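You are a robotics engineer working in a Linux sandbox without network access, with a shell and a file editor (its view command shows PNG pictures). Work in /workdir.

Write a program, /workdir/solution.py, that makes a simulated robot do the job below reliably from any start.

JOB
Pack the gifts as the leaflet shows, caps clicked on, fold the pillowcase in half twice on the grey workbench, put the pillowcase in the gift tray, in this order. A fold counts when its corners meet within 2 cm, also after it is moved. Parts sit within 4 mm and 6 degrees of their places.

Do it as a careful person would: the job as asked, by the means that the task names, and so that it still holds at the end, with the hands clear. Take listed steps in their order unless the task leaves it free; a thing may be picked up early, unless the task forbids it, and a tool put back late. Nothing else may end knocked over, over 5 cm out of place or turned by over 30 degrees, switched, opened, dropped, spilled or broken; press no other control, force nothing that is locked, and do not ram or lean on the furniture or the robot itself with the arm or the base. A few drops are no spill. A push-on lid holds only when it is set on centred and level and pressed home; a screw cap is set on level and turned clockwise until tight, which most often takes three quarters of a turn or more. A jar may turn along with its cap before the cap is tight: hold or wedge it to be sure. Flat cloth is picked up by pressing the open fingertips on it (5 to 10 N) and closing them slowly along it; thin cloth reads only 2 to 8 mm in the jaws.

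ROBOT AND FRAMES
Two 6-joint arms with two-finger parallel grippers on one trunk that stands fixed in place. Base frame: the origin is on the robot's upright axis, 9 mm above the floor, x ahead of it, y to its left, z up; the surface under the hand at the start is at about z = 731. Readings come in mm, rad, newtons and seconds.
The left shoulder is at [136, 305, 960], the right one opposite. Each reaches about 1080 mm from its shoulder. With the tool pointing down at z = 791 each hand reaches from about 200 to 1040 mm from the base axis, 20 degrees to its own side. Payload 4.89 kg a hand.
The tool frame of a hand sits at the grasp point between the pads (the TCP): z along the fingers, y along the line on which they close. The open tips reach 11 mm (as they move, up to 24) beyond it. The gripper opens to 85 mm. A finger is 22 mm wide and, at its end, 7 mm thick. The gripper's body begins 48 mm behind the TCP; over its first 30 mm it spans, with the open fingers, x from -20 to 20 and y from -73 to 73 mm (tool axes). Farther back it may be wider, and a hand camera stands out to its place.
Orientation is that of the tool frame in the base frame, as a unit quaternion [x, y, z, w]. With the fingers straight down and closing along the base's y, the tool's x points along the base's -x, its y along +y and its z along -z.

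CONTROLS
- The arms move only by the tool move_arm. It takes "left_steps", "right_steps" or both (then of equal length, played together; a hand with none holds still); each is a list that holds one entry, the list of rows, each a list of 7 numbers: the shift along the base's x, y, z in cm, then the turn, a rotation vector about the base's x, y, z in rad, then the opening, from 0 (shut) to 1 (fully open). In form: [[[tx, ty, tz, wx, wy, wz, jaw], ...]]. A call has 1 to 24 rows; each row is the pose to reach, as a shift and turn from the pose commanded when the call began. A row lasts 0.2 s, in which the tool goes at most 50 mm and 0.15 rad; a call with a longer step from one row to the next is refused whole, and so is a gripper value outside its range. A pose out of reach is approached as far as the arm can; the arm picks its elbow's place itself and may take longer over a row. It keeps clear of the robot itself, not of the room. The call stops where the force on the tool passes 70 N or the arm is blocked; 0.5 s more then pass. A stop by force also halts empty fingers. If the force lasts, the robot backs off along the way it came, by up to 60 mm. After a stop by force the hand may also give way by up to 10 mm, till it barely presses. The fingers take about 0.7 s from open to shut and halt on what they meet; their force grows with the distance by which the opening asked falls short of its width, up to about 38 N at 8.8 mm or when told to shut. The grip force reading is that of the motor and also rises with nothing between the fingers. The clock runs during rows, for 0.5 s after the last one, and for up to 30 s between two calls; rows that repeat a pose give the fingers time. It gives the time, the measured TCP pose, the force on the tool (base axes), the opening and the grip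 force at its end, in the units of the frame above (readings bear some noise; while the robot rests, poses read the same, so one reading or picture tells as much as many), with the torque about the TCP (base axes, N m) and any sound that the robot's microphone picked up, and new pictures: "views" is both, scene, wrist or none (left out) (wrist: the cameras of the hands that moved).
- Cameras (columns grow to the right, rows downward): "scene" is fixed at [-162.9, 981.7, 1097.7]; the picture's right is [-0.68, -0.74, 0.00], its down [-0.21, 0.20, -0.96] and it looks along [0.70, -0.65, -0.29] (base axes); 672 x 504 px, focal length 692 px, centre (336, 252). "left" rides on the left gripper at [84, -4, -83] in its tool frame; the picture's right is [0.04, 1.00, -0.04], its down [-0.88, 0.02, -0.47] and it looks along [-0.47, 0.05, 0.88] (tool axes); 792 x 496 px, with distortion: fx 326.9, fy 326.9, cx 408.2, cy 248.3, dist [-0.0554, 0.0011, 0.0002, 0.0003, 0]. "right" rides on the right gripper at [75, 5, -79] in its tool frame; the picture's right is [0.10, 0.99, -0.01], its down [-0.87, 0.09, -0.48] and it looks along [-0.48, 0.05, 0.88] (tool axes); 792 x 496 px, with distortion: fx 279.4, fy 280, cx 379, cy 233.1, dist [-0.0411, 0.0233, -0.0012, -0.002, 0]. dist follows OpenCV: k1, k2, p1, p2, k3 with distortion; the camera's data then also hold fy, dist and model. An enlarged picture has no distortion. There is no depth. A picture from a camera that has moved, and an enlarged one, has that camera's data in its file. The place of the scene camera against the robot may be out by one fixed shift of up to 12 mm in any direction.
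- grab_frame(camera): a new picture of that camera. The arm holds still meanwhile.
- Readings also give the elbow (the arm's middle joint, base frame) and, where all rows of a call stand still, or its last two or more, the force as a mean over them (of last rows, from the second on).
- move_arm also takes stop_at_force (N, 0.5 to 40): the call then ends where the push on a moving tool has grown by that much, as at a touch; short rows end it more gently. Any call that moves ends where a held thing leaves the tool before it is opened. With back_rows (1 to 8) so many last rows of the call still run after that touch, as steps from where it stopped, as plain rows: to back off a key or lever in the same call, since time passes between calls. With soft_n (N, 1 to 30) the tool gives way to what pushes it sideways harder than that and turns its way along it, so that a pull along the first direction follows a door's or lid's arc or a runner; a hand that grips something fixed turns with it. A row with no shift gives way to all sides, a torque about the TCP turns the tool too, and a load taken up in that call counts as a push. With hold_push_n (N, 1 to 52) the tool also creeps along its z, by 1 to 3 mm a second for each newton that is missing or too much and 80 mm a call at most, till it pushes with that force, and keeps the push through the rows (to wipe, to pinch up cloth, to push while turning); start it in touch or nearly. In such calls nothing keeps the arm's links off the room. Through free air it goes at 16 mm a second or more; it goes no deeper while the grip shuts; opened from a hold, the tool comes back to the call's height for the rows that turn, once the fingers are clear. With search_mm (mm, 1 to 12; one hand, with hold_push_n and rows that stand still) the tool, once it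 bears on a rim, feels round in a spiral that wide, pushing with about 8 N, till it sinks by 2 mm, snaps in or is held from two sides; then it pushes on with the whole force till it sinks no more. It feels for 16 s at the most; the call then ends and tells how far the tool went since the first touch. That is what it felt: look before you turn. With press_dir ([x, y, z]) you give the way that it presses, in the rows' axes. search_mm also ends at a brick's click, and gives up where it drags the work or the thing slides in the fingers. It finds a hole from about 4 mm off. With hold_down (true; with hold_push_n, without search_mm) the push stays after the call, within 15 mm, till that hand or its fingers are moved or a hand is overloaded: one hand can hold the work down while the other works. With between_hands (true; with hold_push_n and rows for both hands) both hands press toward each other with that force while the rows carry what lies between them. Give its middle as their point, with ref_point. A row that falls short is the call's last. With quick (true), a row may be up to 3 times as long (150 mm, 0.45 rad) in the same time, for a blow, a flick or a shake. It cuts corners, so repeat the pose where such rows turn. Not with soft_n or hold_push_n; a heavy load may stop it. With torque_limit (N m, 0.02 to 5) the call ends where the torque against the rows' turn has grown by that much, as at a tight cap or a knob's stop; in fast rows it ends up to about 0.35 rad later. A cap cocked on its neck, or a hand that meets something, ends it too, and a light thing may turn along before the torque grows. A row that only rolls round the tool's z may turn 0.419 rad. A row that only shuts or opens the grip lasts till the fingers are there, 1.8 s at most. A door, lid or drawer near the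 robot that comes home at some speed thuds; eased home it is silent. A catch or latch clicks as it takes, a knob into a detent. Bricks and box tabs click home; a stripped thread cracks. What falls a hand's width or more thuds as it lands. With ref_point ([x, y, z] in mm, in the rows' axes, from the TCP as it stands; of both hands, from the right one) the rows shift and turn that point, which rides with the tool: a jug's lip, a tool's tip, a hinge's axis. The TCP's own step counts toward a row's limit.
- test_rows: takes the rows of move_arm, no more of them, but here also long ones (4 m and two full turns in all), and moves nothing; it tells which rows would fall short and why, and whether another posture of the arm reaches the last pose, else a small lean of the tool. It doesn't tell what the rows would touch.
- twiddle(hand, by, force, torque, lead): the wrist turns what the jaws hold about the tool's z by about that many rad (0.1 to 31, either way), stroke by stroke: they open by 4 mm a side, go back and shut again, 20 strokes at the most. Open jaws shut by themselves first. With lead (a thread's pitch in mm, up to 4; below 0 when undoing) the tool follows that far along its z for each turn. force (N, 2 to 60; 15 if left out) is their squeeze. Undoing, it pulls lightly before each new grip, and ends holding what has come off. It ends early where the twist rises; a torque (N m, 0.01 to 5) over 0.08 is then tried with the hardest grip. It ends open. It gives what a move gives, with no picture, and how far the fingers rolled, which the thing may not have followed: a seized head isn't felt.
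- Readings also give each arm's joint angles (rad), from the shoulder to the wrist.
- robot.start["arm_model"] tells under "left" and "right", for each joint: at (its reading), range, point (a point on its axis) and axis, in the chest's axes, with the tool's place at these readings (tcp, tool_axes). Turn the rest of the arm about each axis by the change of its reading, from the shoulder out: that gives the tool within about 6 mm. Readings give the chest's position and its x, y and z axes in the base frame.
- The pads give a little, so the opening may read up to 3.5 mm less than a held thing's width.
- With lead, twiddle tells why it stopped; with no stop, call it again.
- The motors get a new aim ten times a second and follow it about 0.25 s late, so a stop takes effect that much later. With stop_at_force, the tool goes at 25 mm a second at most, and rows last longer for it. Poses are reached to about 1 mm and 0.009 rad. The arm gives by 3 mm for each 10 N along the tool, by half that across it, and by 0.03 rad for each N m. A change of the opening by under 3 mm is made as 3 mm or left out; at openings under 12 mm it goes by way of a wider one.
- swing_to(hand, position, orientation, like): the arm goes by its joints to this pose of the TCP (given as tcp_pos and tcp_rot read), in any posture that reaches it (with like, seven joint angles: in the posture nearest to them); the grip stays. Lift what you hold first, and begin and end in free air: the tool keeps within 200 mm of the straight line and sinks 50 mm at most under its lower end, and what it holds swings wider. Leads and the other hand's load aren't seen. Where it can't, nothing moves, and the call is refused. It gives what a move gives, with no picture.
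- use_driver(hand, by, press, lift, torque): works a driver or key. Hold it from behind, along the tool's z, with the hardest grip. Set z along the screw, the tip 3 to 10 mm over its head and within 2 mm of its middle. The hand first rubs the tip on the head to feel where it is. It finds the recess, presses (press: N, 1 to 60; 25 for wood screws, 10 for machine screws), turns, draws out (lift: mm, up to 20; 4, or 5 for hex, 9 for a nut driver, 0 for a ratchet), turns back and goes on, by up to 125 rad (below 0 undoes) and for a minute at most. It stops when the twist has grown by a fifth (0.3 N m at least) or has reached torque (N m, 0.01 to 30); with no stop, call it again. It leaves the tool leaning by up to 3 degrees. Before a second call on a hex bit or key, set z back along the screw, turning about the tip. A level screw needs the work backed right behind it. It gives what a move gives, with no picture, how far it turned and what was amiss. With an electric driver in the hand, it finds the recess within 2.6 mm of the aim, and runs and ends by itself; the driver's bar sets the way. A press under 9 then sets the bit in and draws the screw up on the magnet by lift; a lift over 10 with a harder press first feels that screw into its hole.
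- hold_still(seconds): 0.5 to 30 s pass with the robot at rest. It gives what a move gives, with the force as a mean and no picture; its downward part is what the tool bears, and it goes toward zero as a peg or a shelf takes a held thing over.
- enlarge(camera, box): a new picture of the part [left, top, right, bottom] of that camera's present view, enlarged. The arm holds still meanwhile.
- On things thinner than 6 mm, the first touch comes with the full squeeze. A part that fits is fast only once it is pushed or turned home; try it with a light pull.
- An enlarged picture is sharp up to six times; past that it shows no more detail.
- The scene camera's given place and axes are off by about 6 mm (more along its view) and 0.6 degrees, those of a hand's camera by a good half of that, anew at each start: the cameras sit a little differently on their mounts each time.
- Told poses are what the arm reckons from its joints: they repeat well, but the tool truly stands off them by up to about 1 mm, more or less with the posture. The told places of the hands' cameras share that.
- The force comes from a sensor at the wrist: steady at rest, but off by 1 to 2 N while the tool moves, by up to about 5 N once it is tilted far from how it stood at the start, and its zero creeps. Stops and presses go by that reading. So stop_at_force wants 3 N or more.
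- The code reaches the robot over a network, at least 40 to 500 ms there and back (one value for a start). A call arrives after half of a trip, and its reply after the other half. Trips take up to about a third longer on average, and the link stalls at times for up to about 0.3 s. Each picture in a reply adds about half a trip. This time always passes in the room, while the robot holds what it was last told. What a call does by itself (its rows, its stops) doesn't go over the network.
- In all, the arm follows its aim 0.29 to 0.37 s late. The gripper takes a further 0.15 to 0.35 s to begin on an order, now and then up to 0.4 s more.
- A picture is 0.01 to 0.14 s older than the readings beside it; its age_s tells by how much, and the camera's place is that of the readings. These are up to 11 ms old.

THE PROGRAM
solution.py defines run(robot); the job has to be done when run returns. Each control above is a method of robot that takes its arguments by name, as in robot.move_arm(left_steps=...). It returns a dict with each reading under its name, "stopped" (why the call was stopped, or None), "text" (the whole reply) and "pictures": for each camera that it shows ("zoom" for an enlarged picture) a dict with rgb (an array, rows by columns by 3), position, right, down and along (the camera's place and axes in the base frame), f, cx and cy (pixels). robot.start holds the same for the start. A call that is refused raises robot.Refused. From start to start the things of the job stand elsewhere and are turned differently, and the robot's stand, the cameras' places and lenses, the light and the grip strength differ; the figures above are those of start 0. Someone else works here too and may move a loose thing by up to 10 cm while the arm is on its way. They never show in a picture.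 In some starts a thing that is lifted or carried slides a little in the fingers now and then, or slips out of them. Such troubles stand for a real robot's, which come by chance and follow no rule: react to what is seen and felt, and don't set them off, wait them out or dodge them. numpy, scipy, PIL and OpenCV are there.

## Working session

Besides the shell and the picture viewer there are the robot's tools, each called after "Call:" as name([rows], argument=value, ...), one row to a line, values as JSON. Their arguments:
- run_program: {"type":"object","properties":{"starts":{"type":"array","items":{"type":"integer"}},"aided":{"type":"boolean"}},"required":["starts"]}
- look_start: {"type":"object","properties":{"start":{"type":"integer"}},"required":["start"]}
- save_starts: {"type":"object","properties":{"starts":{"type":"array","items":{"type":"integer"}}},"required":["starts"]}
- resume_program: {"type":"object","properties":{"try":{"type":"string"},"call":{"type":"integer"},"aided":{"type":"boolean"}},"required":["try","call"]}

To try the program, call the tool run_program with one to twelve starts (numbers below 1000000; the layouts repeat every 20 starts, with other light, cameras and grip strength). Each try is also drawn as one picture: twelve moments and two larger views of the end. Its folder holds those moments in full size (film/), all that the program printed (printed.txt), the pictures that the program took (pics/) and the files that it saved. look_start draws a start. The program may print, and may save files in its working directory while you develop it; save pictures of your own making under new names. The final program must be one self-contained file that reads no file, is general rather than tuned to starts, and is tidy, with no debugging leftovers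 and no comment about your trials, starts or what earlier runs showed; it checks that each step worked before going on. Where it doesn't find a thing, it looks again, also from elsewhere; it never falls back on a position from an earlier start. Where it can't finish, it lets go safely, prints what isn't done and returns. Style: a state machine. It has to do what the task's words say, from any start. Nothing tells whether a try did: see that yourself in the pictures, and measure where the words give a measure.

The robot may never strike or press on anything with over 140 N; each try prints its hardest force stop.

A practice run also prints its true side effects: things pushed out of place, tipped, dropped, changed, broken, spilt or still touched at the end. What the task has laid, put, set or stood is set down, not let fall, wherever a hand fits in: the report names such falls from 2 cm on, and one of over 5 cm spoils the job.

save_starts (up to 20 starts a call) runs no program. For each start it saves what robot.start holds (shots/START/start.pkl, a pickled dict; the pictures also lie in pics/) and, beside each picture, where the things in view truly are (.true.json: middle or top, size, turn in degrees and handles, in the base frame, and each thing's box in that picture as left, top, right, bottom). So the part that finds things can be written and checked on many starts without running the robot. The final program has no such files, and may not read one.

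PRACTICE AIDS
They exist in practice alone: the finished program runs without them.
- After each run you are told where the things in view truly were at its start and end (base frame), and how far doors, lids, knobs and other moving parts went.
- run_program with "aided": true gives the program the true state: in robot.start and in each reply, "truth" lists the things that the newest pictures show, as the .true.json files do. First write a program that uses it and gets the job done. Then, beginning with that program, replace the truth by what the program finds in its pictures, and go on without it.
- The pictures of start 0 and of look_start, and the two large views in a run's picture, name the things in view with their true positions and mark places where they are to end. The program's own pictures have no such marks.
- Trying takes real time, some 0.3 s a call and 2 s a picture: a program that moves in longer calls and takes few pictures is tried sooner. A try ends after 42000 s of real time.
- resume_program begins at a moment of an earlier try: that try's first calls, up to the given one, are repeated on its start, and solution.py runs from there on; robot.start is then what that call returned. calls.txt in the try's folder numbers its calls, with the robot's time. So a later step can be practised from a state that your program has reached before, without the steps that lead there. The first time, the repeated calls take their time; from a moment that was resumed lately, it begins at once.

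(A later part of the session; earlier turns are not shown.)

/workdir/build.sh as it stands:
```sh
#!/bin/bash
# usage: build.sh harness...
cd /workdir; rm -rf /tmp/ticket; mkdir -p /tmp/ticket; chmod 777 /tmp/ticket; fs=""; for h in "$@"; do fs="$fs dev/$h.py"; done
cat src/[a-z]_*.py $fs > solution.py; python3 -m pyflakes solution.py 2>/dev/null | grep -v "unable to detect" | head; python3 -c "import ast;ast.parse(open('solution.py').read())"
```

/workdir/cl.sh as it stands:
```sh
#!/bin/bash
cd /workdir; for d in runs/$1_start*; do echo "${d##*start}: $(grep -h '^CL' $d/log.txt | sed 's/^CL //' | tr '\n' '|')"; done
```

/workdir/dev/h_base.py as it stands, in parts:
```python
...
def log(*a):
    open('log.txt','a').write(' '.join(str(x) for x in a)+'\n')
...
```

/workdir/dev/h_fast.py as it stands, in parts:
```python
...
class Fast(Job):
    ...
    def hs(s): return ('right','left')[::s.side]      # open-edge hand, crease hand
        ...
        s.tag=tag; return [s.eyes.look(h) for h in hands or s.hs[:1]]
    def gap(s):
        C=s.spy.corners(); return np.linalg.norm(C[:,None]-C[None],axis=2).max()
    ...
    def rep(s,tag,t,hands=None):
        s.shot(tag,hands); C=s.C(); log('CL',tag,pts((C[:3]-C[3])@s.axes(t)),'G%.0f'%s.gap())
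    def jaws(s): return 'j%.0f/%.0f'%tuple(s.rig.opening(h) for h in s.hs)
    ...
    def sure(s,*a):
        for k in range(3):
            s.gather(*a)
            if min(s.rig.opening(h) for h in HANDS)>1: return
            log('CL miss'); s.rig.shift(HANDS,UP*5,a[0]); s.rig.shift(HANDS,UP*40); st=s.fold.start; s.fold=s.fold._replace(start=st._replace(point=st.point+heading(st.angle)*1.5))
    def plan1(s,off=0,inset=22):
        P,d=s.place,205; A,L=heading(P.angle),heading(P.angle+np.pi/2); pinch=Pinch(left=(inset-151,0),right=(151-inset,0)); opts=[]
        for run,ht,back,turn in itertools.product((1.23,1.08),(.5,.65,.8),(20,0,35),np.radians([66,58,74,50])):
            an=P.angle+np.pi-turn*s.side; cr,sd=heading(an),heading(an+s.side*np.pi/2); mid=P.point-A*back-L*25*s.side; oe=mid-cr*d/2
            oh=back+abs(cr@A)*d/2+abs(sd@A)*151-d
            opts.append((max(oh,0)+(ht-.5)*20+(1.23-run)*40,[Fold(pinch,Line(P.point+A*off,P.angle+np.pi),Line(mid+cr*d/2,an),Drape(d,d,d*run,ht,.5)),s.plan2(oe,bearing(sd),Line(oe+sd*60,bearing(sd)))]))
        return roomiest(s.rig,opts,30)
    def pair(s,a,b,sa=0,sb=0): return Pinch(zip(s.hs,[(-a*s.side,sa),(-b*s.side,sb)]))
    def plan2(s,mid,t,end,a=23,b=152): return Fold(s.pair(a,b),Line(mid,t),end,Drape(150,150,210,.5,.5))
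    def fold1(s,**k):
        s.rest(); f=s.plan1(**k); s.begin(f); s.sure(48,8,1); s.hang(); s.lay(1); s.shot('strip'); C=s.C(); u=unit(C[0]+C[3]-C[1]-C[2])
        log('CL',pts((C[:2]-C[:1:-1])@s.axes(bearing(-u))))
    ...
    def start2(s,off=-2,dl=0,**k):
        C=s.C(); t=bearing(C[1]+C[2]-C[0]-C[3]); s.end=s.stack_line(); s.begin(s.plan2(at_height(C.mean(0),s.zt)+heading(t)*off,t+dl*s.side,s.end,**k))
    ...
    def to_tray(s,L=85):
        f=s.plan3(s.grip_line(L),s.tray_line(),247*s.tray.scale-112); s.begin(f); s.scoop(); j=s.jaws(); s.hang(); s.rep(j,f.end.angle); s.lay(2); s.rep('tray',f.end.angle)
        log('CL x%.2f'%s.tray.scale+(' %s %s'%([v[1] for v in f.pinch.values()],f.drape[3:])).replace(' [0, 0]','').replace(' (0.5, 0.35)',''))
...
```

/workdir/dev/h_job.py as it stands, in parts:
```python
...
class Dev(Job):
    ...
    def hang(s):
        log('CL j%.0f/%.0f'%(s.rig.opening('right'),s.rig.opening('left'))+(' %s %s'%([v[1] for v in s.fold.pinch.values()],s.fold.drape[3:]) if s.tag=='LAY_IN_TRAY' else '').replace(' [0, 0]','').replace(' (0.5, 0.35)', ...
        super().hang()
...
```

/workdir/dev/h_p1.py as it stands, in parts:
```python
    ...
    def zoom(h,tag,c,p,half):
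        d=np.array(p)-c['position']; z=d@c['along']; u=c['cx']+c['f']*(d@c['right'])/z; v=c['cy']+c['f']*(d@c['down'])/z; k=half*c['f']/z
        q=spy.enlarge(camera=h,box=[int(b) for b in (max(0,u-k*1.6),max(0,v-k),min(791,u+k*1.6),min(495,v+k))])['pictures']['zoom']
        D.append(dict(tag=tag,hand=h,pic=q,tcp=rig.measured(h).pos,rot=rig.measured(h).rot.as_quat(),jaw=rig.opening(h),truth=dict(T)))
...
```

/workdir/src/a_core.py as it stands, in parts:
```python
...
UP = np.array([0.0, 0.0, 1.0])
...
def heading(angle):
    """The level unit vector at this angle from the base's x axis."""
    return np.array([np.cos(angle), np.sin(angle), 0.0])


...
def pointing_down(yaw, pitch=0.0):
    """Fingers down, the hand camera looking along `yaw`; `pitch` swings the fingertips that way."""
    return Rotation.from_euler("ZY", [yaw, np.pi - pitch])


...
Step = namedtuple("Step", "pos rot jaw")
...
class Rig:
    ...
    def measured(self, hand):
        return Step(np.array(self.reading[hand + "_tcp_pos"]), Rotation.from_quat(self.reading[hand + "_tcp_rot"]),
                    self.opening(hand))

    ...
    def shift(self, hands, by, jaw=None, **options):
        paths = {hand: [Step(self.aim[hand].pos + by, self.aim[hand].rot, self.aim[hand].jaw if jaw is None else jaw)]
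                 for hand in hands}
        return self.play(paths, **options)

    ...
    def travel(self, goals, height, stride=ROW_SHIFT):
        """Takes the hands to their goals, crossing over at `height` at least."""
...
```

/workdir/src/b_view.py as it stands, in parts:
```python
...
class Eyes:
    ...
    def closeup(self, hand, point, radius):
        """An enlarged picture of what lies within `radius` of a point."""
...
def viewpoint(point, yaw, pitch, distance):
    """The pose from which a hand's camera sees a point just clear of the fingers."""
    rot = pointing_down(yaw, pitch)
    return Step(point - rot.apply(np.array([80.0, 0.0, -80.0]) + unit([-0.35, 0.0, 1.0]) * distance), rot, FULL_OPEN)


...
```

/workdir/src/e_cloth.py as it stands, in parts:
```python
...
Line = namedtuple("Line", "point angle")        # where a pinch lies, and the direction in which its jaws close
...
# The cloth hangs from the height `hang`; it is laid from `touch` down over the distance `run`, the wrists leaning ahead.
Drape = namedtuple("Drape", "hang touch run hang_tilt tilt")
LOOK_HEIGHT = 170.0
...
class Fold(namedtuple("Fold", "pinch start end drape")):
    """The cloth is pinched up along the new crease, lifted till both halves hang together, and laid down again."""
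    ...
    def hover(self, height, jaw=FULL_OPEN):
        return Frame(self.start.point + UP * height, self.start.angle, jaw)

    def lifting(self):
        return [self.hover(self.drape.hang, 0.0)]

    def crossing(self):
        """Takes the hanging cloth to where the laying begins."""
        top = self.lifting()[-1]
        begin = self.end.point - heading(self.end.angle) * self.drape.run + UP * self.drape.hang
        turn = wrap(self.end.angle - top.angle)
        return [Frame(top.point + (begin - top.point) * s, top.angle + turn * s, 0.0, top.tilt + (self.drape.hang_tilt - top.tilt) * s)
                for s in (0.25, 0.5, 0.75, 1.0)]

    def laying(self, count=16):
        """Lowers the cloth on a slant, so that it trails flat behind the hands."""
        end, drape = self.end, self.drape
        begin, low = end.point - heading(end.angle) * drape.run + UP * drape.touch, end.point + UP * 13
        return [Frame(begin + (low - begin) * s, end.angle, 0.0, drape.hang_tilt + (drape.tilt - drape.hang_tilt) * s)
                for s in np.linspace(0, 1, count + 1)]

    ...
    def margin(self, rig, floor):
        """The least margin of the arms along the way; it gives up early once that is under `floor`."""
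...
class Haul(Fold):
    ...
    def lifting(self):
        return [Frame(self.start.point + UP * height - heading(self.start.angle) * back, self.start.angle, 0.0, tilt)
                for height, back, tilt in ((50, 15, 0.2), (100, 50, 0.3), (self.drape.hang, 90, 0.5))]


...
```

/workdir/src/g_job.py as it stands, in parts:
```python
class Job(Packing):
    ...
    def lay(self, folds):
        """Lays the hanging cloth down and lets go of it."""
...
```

```bash
cd /workdir && for r in 038 040 041 042; do echo == $r; ./cl.sh $r | cut -c1-260; done; grep -l drag dev/*.py
```

```text
== 038
0: 10 -2 0.35|pleat L5 D12 j4/3 g38/38|m29 f2 16,0 14,-6 7,7 z5 h25 a25 G16|j12/4|m104|down 13,4 13,-3 -4,13 z5 h53 a17 G24|tray 13,4 13,-3 -4,13 z4 h44 a21 G24|s1.00|
1: 0 -8 0.5|pleat L-3 D8 j4/4 g41/8|m29 f2 14,-2 7,1 -2,6 z5 h37 a26 G18|j6/3|m68|down 16,-5 -5,1 -8,-2 z4 h49 a20 G24|tray 14,-4 -8,1 -10,-2 z4 h37 a24 G24|s0.94|
10: 0 -2 0.5|pleat L-3 D9 j4/3 g19/33|m30 f2 13,-2 8,1 2,4 z7 h34 a26 G14|j10/4|m4|down 17,-13 -12,-5 -14,-3 z24 h46 a23 G33|tray 18,-12 -12,-5 -14,-3 z22 h43 a24 G33|s0.98|
11: 0 -8 0.35|pleat L-4 D12 j4/3 g43/16|m30 f2 13,0 3,7 -1,13 z7 h36 a27 G20|j4/4|m104|down 16,-4 7,7 -9,9 z23 h54 a21 G30|tray 16,-4 6,5 -11,9 z21 h53 a24 G31|s0.95|
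13: 10 -2 0.5|pleat L-5 D7 j5/3 g4/20|m29 f2 12,-2 6,7 -2,10 z7 h28 a26 G19|j4/5|m104|down 24,-7 -14,-27 -15,-14 z10 h43 a24 G44|tray 24,-7 -14,-27 -15,-14 z10 h33 a25 G44|s1.07|
14: 10 -8 0.5|pleat L5 D12 j5/3 g21/21|m30 f2 16,0 8,-8 0,2 z6 h26 a26 G17|j6/5|m104|down 14,1 -5,-5 -13,5 z6 h52 a19 G27|tray 14,1 -5,-5 -13,5 z6 h39 a23 G27|s0.98|
15: 10 scoop 0.5|pleat L-3 D7 j4/4 g40/9|m29 f2 11,-3 6,0 0,7 z7 h34 a27 G15|j8/4|m30|down 18,-5 2,-21 -19,-2 z20 h63 a21 G42|tray 17,-4 -1,-23 -22,-4 z16 h66 a24 G41|s0.93|
17: 0 scoop 0.5|pleat L-3 D4 j4/3 g8/26|m29 f2 11,-1 6,2 -1,8 z6 h36 a26 G16|j8/10|m104|down 15,-6 9,9 -9,14 z24 h53 a22 G39|tray 15,-5 11,11 -8,15 z22 h43 a26 G36|s1.03|
3: 10 scoop 0.35|pleat L5 D15 j5/4 g25/8|m19 f2 12,2 6,-1 -1,7 z5 h26 a25 G14|j6/10|m54|down 11,4 1,3 3,4 z5 h53 a18 G12|tray 10,4 0,3 0,5 z5 h43 a21 G11|s1.06|
4: 10 -8 0.35|miss|pleat L-5 D7 j4/4 g40/8|m29 f2 11,-3 4,1 -2,10 z6 h31 a27 G18|j6/4|m76|down 13,-6 2,-13 -3,-5 z6 h56 a19 G16|tray 12,-5 1,-13 -3,-5 z6 h48 a22 G15|s0.94|
5: 0 -2 0.35|pleat L-2 D7 j5/3 g34/11|m30 f2 11,-1 6,-5 2,1 z5 h26 a25 G11|j4/3|m59|down 12,-3 8,-2 -11,-8 z8 h46 a21 G24|tray 12,-3 8,-2 -11,-8 z8 h30 a24 G24|s1.09|
8: 0 scoop 0.35|pleat L-5 D6 j4/4 g42/11|m23 f2 14,-1 9,3 1,10 z6 h38 a27 G17|j7/4|m104|down 14,-2 5,-1 -17,1 z7 h58 a19 G31|tray 13,-2 5,-2 -18,0 z7 h28 a24 G31|s1.00|
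== 040
0: 88 4|pleat L7 D11 j7/4 g20/12|f2 11,-2 10,-4 1,3 z5 h40 a26 G12|j5/4 12,-2 11,-2 2,5 z5 h36 a21 G13|re 13,-1 10,1 6,11 z5 h24 a26 G14|j5/7 12,0 10,1 6,11 z5 h38 a22 G13|re 16,0 7,8 1,16 z5 h33 a26 G22|j5/3 14,-2 8,7 4,14 z5 h36 a22 G19|tray 16,0 15,6 15,6 z
1: 108 4|pleat L-11 D4 j4/4 g41/7|f2 14,17 10,21 0,26 z5 h41 a26 G26|j2/3 14,16 10,21 1,26 z5 h34 a23 G26|re 41,-69 26,-62 14,6 z15 h25 a28 G81|j10/4 39,-62 24,-55 11,13 z14 h33 a25 G81|re 34,-83 45,-81 5,8 z15 h31 a27 G98|j4/4 40,-79 51,-75 15,14 z3 h37 a25 G
11: 98 4|pleat L2 D10 j4/4 g43/8|f2 14,-3 9,-2 1,4 z7 h42 a26 G15|j4/10 21,-6 21,-7 13,0 z6 h39 a23 G23|re 24,-14 28,-8 26,-3 z6 h27 a27 G29|j4/4 29,-18 33,-12 32,-7 z6 h37 a23 G35|re 33,-19 34,-9 43,-3 z6 h29 a28 G43|j4/4 34,-20 35,-9 44,-3 z7 h39 a24 G44|tra
13: 88 9|pleat L-18 D-1 j5/3 g3/21|f2 12,12 5,21 0,27 z6 h36 a27 G27|j11/4 13,11 4,18 -2,23 z6 h48 a20 G24|re 13,10 5,20 5,26 z6 h33 a27 G27|j11/8 13,8 6,18 4,25 z6 h47 a21 G26|re 16,11 7,26 8,31 z6 h32 a28 G32|j11/9 15,11 7,26 9,31 z6 h47 a23 G33|tray 73,-115
14: 98 4|pleat L-2 D7 j5/4 g21/5|f2 15,2 5,3 -2,11 z6 h24 a27 G19|j5/10 15,3 5,4 -2,13 z6 h35 a23 G20|re 17,2 6,9 10,12 z6 h20 a27 G17|j5/4 16,3 3,20 7,24 z6 h32 a24 G26|re 16,2 0,24 17,24 z6 h18 a28 G30|j5/8 16,3 1,27 17,26 z6 h32 a25 G32|tray 25,4 14,24 32,2
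15: 88 4|pleat L-3 D7 j4/4 g40/9|f2 14,-5 7,-3 2,3 z7 h34 a27 G15|j8/9 16,-4 10,-1 5,6 z7 h51 a22 G16|re 16,-5 8,4 12,8 z7 h38 a26 G16|j10/3 16,-5 9,5 11,10 z7 h50 a23 G16|re 17,-7 13,5 19,7 z7 h32 a27 G21|j5/4 16,-5 11,7 16,9 z7 h46 a23 G20|tray 16,-7 11,5 16
17: 98 9|pleat L-2 D11 j4/4 g26/3|f2 9,0 4,-8 -2,0 z6 h38 a25 G11|j7/8 16,0 13,-7 7,0 z5 h40 a21 G17|re 15,-3 13,-9 7,-1 z6 h34 a26 G17|j4/4 33,-5 31,-10 25,-1 z8 h42 a21 G34|re 18,-4 14,-4 11,8 z6 h33 a26 G18|j4/6 33,-4 30,-3 27,10 z6 h38 a21 G33|tray 33,44 3
19: 88 9|pleat L-2 D8 j7/4 g16/9|f2 13,2 6,2 0,7 z5 h33 a26 G14|j14/4 13,1 7,1 1,7 z5 h37 a21 G13|re 14,1 11,6 7,10 z5 h31 a26 G14|j13/4 15,1 12,6 8,9 z5 h37 a22 G15|re 8,5 19,-3 52,-20 z4 h26 a28 G56|j10/4 8,5 17,-3 48,-18 z4 h46 a23 G51|tray 16,1 24,-6 68,-2
3: 108 9|pleat L3 D9 j5/4 g24/7|f2 14,0 13,-11 -1,0 z5 h35 a25 G18|j5/3 16,1 15,-10 2,0 z5 h33 a22 G19|re 22,1 24,-4 -8,-1 z9 h25 a25 G32|j2/64 22,1 24,-4 -8,-1 z8 h24 a25 G32|EXC Trouble('stopped in row 3 (left hand): the force on the tool passed its limit at
4: 108 4|miss|pleat L-1 D9 j4/3 g40/40|f2 15,-5 4,2 1,6 z5 h33 a26 G18|j10/3 12,-3 2,8 -1,12 z5 h65 a23 G20|re 81,-99 60,-41 1,15 z3 h42 a31 G139|j3/0 106,-118 89,-58 28,0 z6 h32 a31 G159|re 111,-120 119,-57 -6,31 z1 h48 a26 G191|j0/25 106,-123 114,-61 -6,31 z
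5: 98 9|pleat L-2 D7 j5/3 g34/11|f2 10,-1 6,-5 2,1 z5 h28 a25 G10|j5/4 12,-2 8,-5 3,1 z5 h39 a20 G12|re 18,-1 11,-3 18,-24 z3 h24 a25 G30|j10/4 18,-1 11,-3 17,-23 z3 h39 a21 G28|re 46,-82 10,-65 18,-37 z2 h33 a27 G94|j9/4 50,-82 23,-65 28,-37 z0 h45 a23 G96|tr
8: 108 9|pleat L5 D11 j4/4 g42/15|f2 15,-3 11,-10 3,-2 z6 h32 a26 G16|j4/3 17,-3 17,-13 9,-5 z6 h38 a23 G22|re 20,-3 21,-11 16,-5 z6 h25 a27 G24|j3/4 26,-5 26,-13 22,-6 z5 h31 a24 G29|re 67,-50 62,-57 30,-16 z1 h24 a31 G84|j3/3 66,-45 63,-54 29,-13 z1 h27 a27 
== 041
0: 0 25 78 4|dn 7,4 8,4|strip0 7,3 7,5|pleat L-6 D8 j4/3 g38/13|f2 16,-4 7,1 -2,8 z4 h39 a27 G21|j10/4 16,-5 7,2 -2,9 z4 h45 a20 G23|re 16,-4 8,0 12,3 z4 h38 a25 G16|j7/8 18,-7 9,0 11,4 z4 h55 a18 G19|tray 26,-7 23,2 24,3 z5 h37 a25 G27|s1.00|
1: -0.012 0 78 4|dn 7,0 7,0|strip0 8,0 8,0|pleat L-3 D9 j4/3 g41/17|f2 15,-2 8,4 0,10 z6 h26 a26 G19|j10/4 15,1 6,8 -3,14 z6 h47 a20 G22|re 15,3 10,13 6,18 z6 h25 a26 G20|j6/4 12,4 8,19 5,24 z5 h42 a20 G25|tray 14,4 14,16 13,16 z5 h34 a25 G22|s0.94|
11: -0.025 0 78 4|dn 6,3 5,4|strip0 5,2 5,4|pleat L-5 D7 j4/3 g43/43|f2 14,-1 5,3 -3,10 z7 h37 a26 G21|j12/5 12,-2 4,3 -2,11 z7 h42 a20 G20|re 13,-1 14,-3 8,9 z7 h37 a26 G15|j8/4 13,-1 14,-2 9,10 z7 h47 a19 G15|tray 14,-1 20,-6 19,1 z6 h40 a26 G21|s0.95|
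13: 0 25 78 7|dn 8,2 8,2|strip0 9,2 9,2|pleat L-8 D6 j7/3 g10/21|f2 12,-2 8,4 0,10 z7 h39 a27 G18|j8/4 15,-2 11,4 3,10 z7 h46 a19 G18|re 13,-4 11,13 11,13 z6 h37 a26 G18|j6/10 16,-4 10,8 18,7 z7 h45 a19 G20|tray 12,3 9,14 25,5 z6 h45 a25 G27|s1.07|
14: -0.04 0 78 4|dn 4,0 4,6|strip0 4,1 4,6|pleat L7 D12 j5/3 g14/21|f2 7,3 5,-7 -5,2 z5 h39 a25 G13|j11/10 9,1 7,-7 -2,1 z5 h51 a18 G12|re 14,0 14,-9 11,0 z6 h40 a24 G17|j9/6 14,7 14,0 12,9 z6 h57 a17 G16|tray 27,40 32,34 32,47 z4 h38 a24 G57|s0.98|
15: 0 -25 78 7|dn 5,-1 5,3|strip0 6,-1 5,3|pleat L-6 D5 j4/3 g9/17|f2 11,-1 4,3 -1,6 z7 h38 a27 G14|j8/10 15,-2 7,3 2,5 z7 h52 a20 G16|re 15,-6 12,1 9,5 z6 h32 a26 G17|j7/10 17,-5 13,2 10,6 z6 h39 a21 G18|tray 16,-7 12,0 -14,-4 z23 h44 a25 G37|s0.93|
17: 0 0 85 4|dn 6,0 6,1|strip0 6,1 6,2|pleat L-5 D6 j4/4 g26/26|f2 12,-2 5,3 -1,8 z6 h35 a27 G17|j11/10 13,-2 7,3 1,8 z6 h38 a21 G17|re 13,0 11,0 9,5 z6 h36 a26 G13|j11/4 12,2 10,2 8,7 z6 h39 a22 G12|tray 14,0 10,6 8,11 z6 h36 a27 G15|s1.03|
19: 0 0 78 7|dn 8,-1 8,0|strip0 8,-1 8,0|pleat L-4 D9 j6/4 g15/8|f2 15,-1 6,4 -1,9 z5 h34 a26 G19|j6/4 14,1 6,6 -3,12 z5 h49 a20 G20|re 13,0 6,6 5,10 z5 h36 a25 G13|j6/9 14,0 7,6 6,11 z5 h46 a18 G14|tray 13,3 10,8 13,11 z5 h28 a26 G18|s0.94|
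3: -0.025 0 85 4|dn 6,-1 6,2|strip0 6,-1 6,2|pleat L-3 D7 j5/4 g16/6|f2 15,-1 9,2 2,8 z5 h32 a26 G16|j10/4 15,0 9,3 2,9 z5 h38 a21 G16|re 14,2 10,3 7,10 z5 h29 a25 G14|j11/4 13,1 10,3 7,10 z5 h38 a21 G13|tray 15,1 12,6 11,12 z5 h41 a24 G17|s1.06|
4: -0.012 0 85 4|dn 4,0 4,5|strip0 4,0 4,5|pleat L-4 D12 j4/4 g40/10|f2 12,-2 2,7 -1,12 z6 h35 a27 G19|j10/8 15,-2 5,6 1,11 z6 h41 a22 G19|re 16,-3 12,2 9,10 z5 h31 a26 G16|j7/4 15,-4 11,2 8,9 z5 h41 a21 G16|tray 17,-5 10,1 14,3 z6 h34 a26 G18|s0.94|
5: -0.04 0 78 7|dn 6,0 6,0|strip0 6,0 7,1|pleat L-7 D5 j5/3 g22/11|f2 15,-2 6,4 0,11 z5 h33 a26 G20|j9/4 16,-3 6,3 1,11 z5 h46 a20 G21|re 17,-3 13,3 7,9 z5 h34 a26 G17|j6/6 16,-3 13,2 9,9 z5 h49 a18 G16|tray 23,-1 29,3 27,6 z6 h36 a25 G29|s1.09|
8: 0 -25 85 4|dn 5,0 6,3|strip0 5,0 6,3|pleat L-5 D9 j4/3 g42/11|f2 14,0 5,4 -4,11 z6 h43 a26 G21|j10/3 15,-1 5,4 -3,10 z6 h39 a22 G21|re 15,-1 10,2 10,10 z6 h28 a26 G15|j10/4 14,-2 9,1 9,9 z6 h42 a21 G15|tray 16,-2 12,3 12,10 z6 h28 a26 G16|s1.00|
== 042
10: x0.98|ONCE e0,0|j3/3|WICE 1,-6 -1,-6|j4/6|OLDS 11,-5 6,1 2,4 G13 (s0.71 d7 154x208)|j9/4 (0.5, 0.2)|t0.50/2|TRAY 9,-2 8,11 9,12 G17 (s0.73 d11 149x211)|
12: x1.07|ONCE e-2,1|j3/2|WICE 0,-7 -2,-7|j10/4|OLDS 37,-64 0,-116 0,10 G126 (s0.64 d9 144x206)|j6/5|OLDS 55,-89 11,-131 -3,16 G148 (s0.64 d18 137x197)|j6/6 [0, 0.15] (0.7, 0.2)|t0.46/3|TRAY 47,-117 42,-164 -3,18 G189 (s0.51 d25 140x218)|
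16: x0.96|ONCE e0,0|j3/3|WICE 1,-6 -3,-6|j4/3|OLDS 14,-4 10,-9 2,-3 G16 (s0.76 d12 149x208)|j6/10|OLDS 17,-7 14,-6 7,2 G18 (s0.72 d10 147x200)|j8/4 (0.5, 0.2)|t0.54/1|TRAY 17,-13 16,-10 13,-2 G21 (s0.67 d11 144x208)|
18: x1.09|ONCE e-1,0|j3/2|WICE 1,-6 -2,-5|j4/4|OLDS 14,-6 9,1 1,10 G21 (s0.76 d7 154x206)|j10/4|OLDS 6,0 15,2 14,12 G19 (s0.68 d9 149x207)|j8/11 (0.5, 0.2)|t0.55/4|TRAY 13,-1 26,2 22,11 G26 (s0.83 d14 150x225)|
2: x0.96|ONCE e0,0|j2/3|WICE -1,-7 -1,-9|j4/3|OLDS 13,-5 7,4 1,8 G18 (s0.72 d8 158x209)|j11/4|OLDS 14,0 14,22 10,32 G33 (s0.69 d12 155x201)|j8/6 [0.15, 0] (0.5, 0.05)|t0.51/3|TRAY 12,-5 12,32 11,40 G45 (s0.53 d19 169x198)|
6: x1.06|ONCE e-2,0|j2/3|WICE 2,-7 -2,-8|j8/3|OLDS 11,6 5,15 -4,18 G19 (s0.70 d12 152x194)|j8/4|OLDS 17,3 14,13 6,20 G22 (s0.63 d9 152x199)|j8/5 (0.5, 0.05)|t0.64/4|TROUBLE CHECK_TRAY the pillowcase does not lie as it should|TRAY 16,1 44,-16 13,-7 G48 (s0.56 d
7: x1.07|ONCE e-1,0|j2/3|WICE 1,-7 -2,-6|j4/4|OLDS 14,-2 9,3 2,8 G15 (s0.71 d11 154x213)|j10/11 [0, 0.15] (0.7, 0.35)|t0.51/7|TROUBLE LAY_IN_TRAY the tray is not where it was|EXC d] for kind in self.packed], STANDING_TRAY)      ~~~~~~~~~~^^^^^^ KeyError: Kind(
9: x1.06|ONCE e-1,1|j3/2|WICE 2,-6 -1,-4|j4/6|OLDS 12,-3 5,3 1,7 G15 (s0.78 d15 152x192)|j10/4|OLDS 14,-3 9,5 8,5 G14 (s0.73 d12 148x193)|j8/5 [0, 0.3] (0.7, 0.35)|t0.51/5|TRAY 17,-7 12,5 13,5 G18 (s0.78 d16 147x213)|
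dev/h_k1.py
dev/h_k4.py
```

```bash
cd /workdir && python3 - <<'E'
import re
p='src/e_cloth.py'; s=open(p).read()
s=s.replace('Drape = namedtuple("Drape", "hang touch run hang_tilt tilt")','Drape = namedtuple("Drape", "hang touch run hang_tilt tilt drift", defaults=(0.0,))')
s=s.replace('''    def lifting(self):
        return [self.hover(self.drape.hang, 0.0)]
''','''    def lifting(self):
        return [self.hover(self.drape.hang, 0.0)]

    def run_up(self, height):
        return self.end.point - heading(self.end.angle) * self.drape.run + heading(self.end.angle + np.pi / 2) * self.drape.drift + UP * height
''',1)
s=s.replace("begin = self.end.point - heading(self.end.angle) * self.drape.run + UP * self.drape.hang","begin = self.run_up(self.drape.hang)")
s=s.replace("begin, low = end.point - heading(end.angle) * drape.run + UP * drape.touch, end.point + UP * 13","begin, low = self.run_up(drape.touch), end.point + UP * 13")
open(p,'w').write(s)
p='dev/h_fast.py'; s=open(p).read()
s=s.replace("def plan1(s,off=0,inset=22):","def plan1(s,off=0,inset=22,dl=0,drift=0):").replace("Line(P.point+A*off,P.angle+np.pi)","Line(P.point+A*off,P.angle+np.pi+dl)").replace("Drape(d,d,d*run,ht,.5))","Drape(d,d,d*run,ht,.5,drift))")
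s=s.replace("def plan2(s,mid,t,end,a=23,b=152): return Fold(s.pair(a,b),Line(mid,t),end,Drape(150,150,210,.5,.5))","def plan2(s,mid,t,end,a=23,b=152,drift=0,run=210): return Fold(s.pair(a,b),Line(mid,t),end,Drape(150,150,run,.5,.5,drift))")
s=s.replace("    def gap(s):","    def zoom(s,tag,r=45,hands=None):\n        s.tag=tag; [s.eyes.closeup(h,s.rig.measured(h).pos+s.rig.measured(h).rot.apply([22,0,12]),r) for h in hands or s.hs[:1]]\n    def gap(s):")
open(p,'w').write(s)
E
grep -n "drift\|lat\b\|side" dev/h_k8.py | head -12; ./cl.sh 043 | cut -c1-220; ls runs/043_start*/ | head -20
```

```text
29:def fold1(s,dl,drift):
37:    F=lay_frames(plan.end,plan.drape); side=heading(plan.end.angle+np.pi/2)
38:    F=[(f[0]+side*drift*max(0,k-10)/6,)+f[1:] for k,f in enumerate(F)]
40:    rig.play(P.paths(leave_frames(plan.end._replace(point=plan.end.point+side*drift),plan.drape,28,25,LOOK_HEIGHT))); shear(s,'strip0')
43:    dl,drift=[(-.012,0),(-.025,0),(-.04,0),(0,25),(0,-25),(0,0)][i%6]; L,F=[(78,4),(85,4),(78,7)][i//4]
44:    log('CL',dl,drift,L,F)
46:        c0=s.spy.corners().mean(0); fold1(s,dl,drift); e=true_edge(s,0); l=heading(e.angle-np.pi/2); out=heading(e.angle)
0: -4|-2,-1 -2,0|j4/4 -13,-5 -19,1 -32,3 G33|f2 4,-6 10,2 -17,2 G27|@111,-4|j4/4 -5,-6 -4,-1 -27,8 G30|tray 9,-6 19,-3 -6,10 G28|x1.00|
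1: 2|-1,-2 -2,1|j4/4 -4,-6 -20,-4 -39,-7 G40|f2 6,-6 14,-6 -17,-5 G31|@105,-3|j10/4 0,-10 -2,-8 -11,0 G29|tray 5,-11 14,-9 -19,-2 G34|x0.94 [0.15, 0]|
11: -2|-2,-2 -2,2|j4/3 -3,-5 -28,-8 -36,-8 G39|f2 4,-5 16,-9 -9,-5 G26|@115,-6|j12/5 -6,-12 -8,-22 -15,-20 G34|tray 7,-8 21,-17 4,-21 G27|x0.95|
13: -2|-2,0 -2,1|j4/6 -4,-5 -28,2 -31,0 G38|f2 3,-4 16,2 -4,-1 G20|@116,-4|j10/6 -2,-4 -18,3 -28,4 G32|tray 7,-5 21,2 4,2 G22|x1.07|
14: 2|-1,-3 -1,1|j4/3 -4,0 -15,-17 -28,-18 G34|f2 3,-3 8,-17 -12,-12 G20|@111,-6|j6/4 -15,0 -25,-14 -34,-22 G55|tray 5,-2 24,-15 22,-24 G33|x0.98|
15: 2|-1,0 -2,0|j11/4 -5,-4 -34,-13 -32,-12 G42|f2 1,-3 17,-19 -6,-14 G26|@118,-8|j11/4 2,-7 -33,-21 -35,-22 G54|tray 10,-9 26,-20 16,-21 G34|x0.93|
17: -2|-2,-2 -2,0|j10/4 -1,-3 -16,-10 -25,-4 G35|f2 2,-4 20,-12 -6,-5 G26|@115,-6|j10/11 1,-6 -31,-23 -33,-14 G65|tray 6,-7 35,-24 18,-16 G43|x1.03|
19: 0|0,-2 0,1|j4/4 -10,-5 -33,10 -34,1 G35|f2 4,-4 -14,13 -23,3 G27|@106,0|j8/7 -1,-5 -25,8 -35,-20 G47|tray 6,-6 -3,11 8,-19 G32|x0.94|
3: 0|-1,-2 -1,0|j4/6 -9,-7 -26,-22 -32,-5 G49|f2 7,-7 29,-21 -11,-5 G43|@107,-1|j10/4 -4,-3 -15,-14 -22,2 G55|tray 9,-2 40,-16 10,-1 G43|x1.06 (0.5, 0.2)|
4: 0|-1,-4 -1,1|j4/4 -4,-6 -33,-11 -33,-8 G43|f2 4,-5 17,-11 -6,-8 G23|@115,-4|j5/4 -5,-6 -30,-7 -37,-7 G41|tray 3,-5 16,-8 -6,-6 G22|x0.94|
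5: -4|0,-3 0,1|j4/4 -12,-22 -26,0 -32,2 G34|f2 17,-22 12,-1 -12,2 G38|@114,-2|j8/5 -7,-22 -13,1 -19,0 G33|tray 19,-21 13,1 -3,0 G30|x1.09|
8: -4|0,-2 0,2|j4/3 -7,-5 -41,7 -39,5 G47|f2 2,-3 14,8 -9,6 G23|@114,-3|j6/6 -5,-5 -6,10 -10,2 G24|tray 5,-3 17,11 -1,5 G21|x1.00|
runs/043_start0/:
calls.txt
film
film.png
log.txt
pack.pkl
pics
printed.txt
solution.py

runs/043_start1/:
calls.txt
film
film.png
log.txt
pack.pkl
pics
printed.txt
solution.py
```

```bash
cd /workdir && cat > dev/x2.py <<'E'
def PB(i):
    g=[1,1,-1,1,1,1,-1,-1,-1,1,-1]
    return np.roll(g,i) if i<11 else -np.ones(11,int)
def sideview(s,tag):
    e=s.fold_end; p=e.point-heading(e.angle)*45+UP*8
    for pitch in (1.0,.8,.6):
        pose=viewpoint(p,e.angle-np.pi/2,pitch,260)
        if s.rig.margin({'right':pose})>5 and pose.pos[2]>s.zt+110: break
    s.rig.travel({'left':Step(np.array([380.0,540.0,s.zt+300]),pointing_down(0),85)},s.zt+200)
    s.rig.travel({'right':pose},s.zt+150); s.tag=tag; s.eyes.closeup('right',p,65)
def trial(s):
    x=PB(s.i); k=dict(off=-2+3*x[0],dl=.03*x[1],drift=50*x[2],b=155+13*x[3],a=25+7*x[4]); o1=2*x[5]; log('CL',*x[:6])
    s.fold1(off=o1); s.start2(**k); s.sure(75,14,4); j=s.jaws(); s.zoom('pleat',hands=s.hs); s.hang(); s.zoom('hang'); s.lay(2); s.rep(j,s.end.angle); s.fold_end=s.end
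    sideview(s,'side'); s.rig.shift(['right'],UP*80)
    s.to_tray()
E
./build.sh h_base h_fast x2
```

```text
(no output)
```

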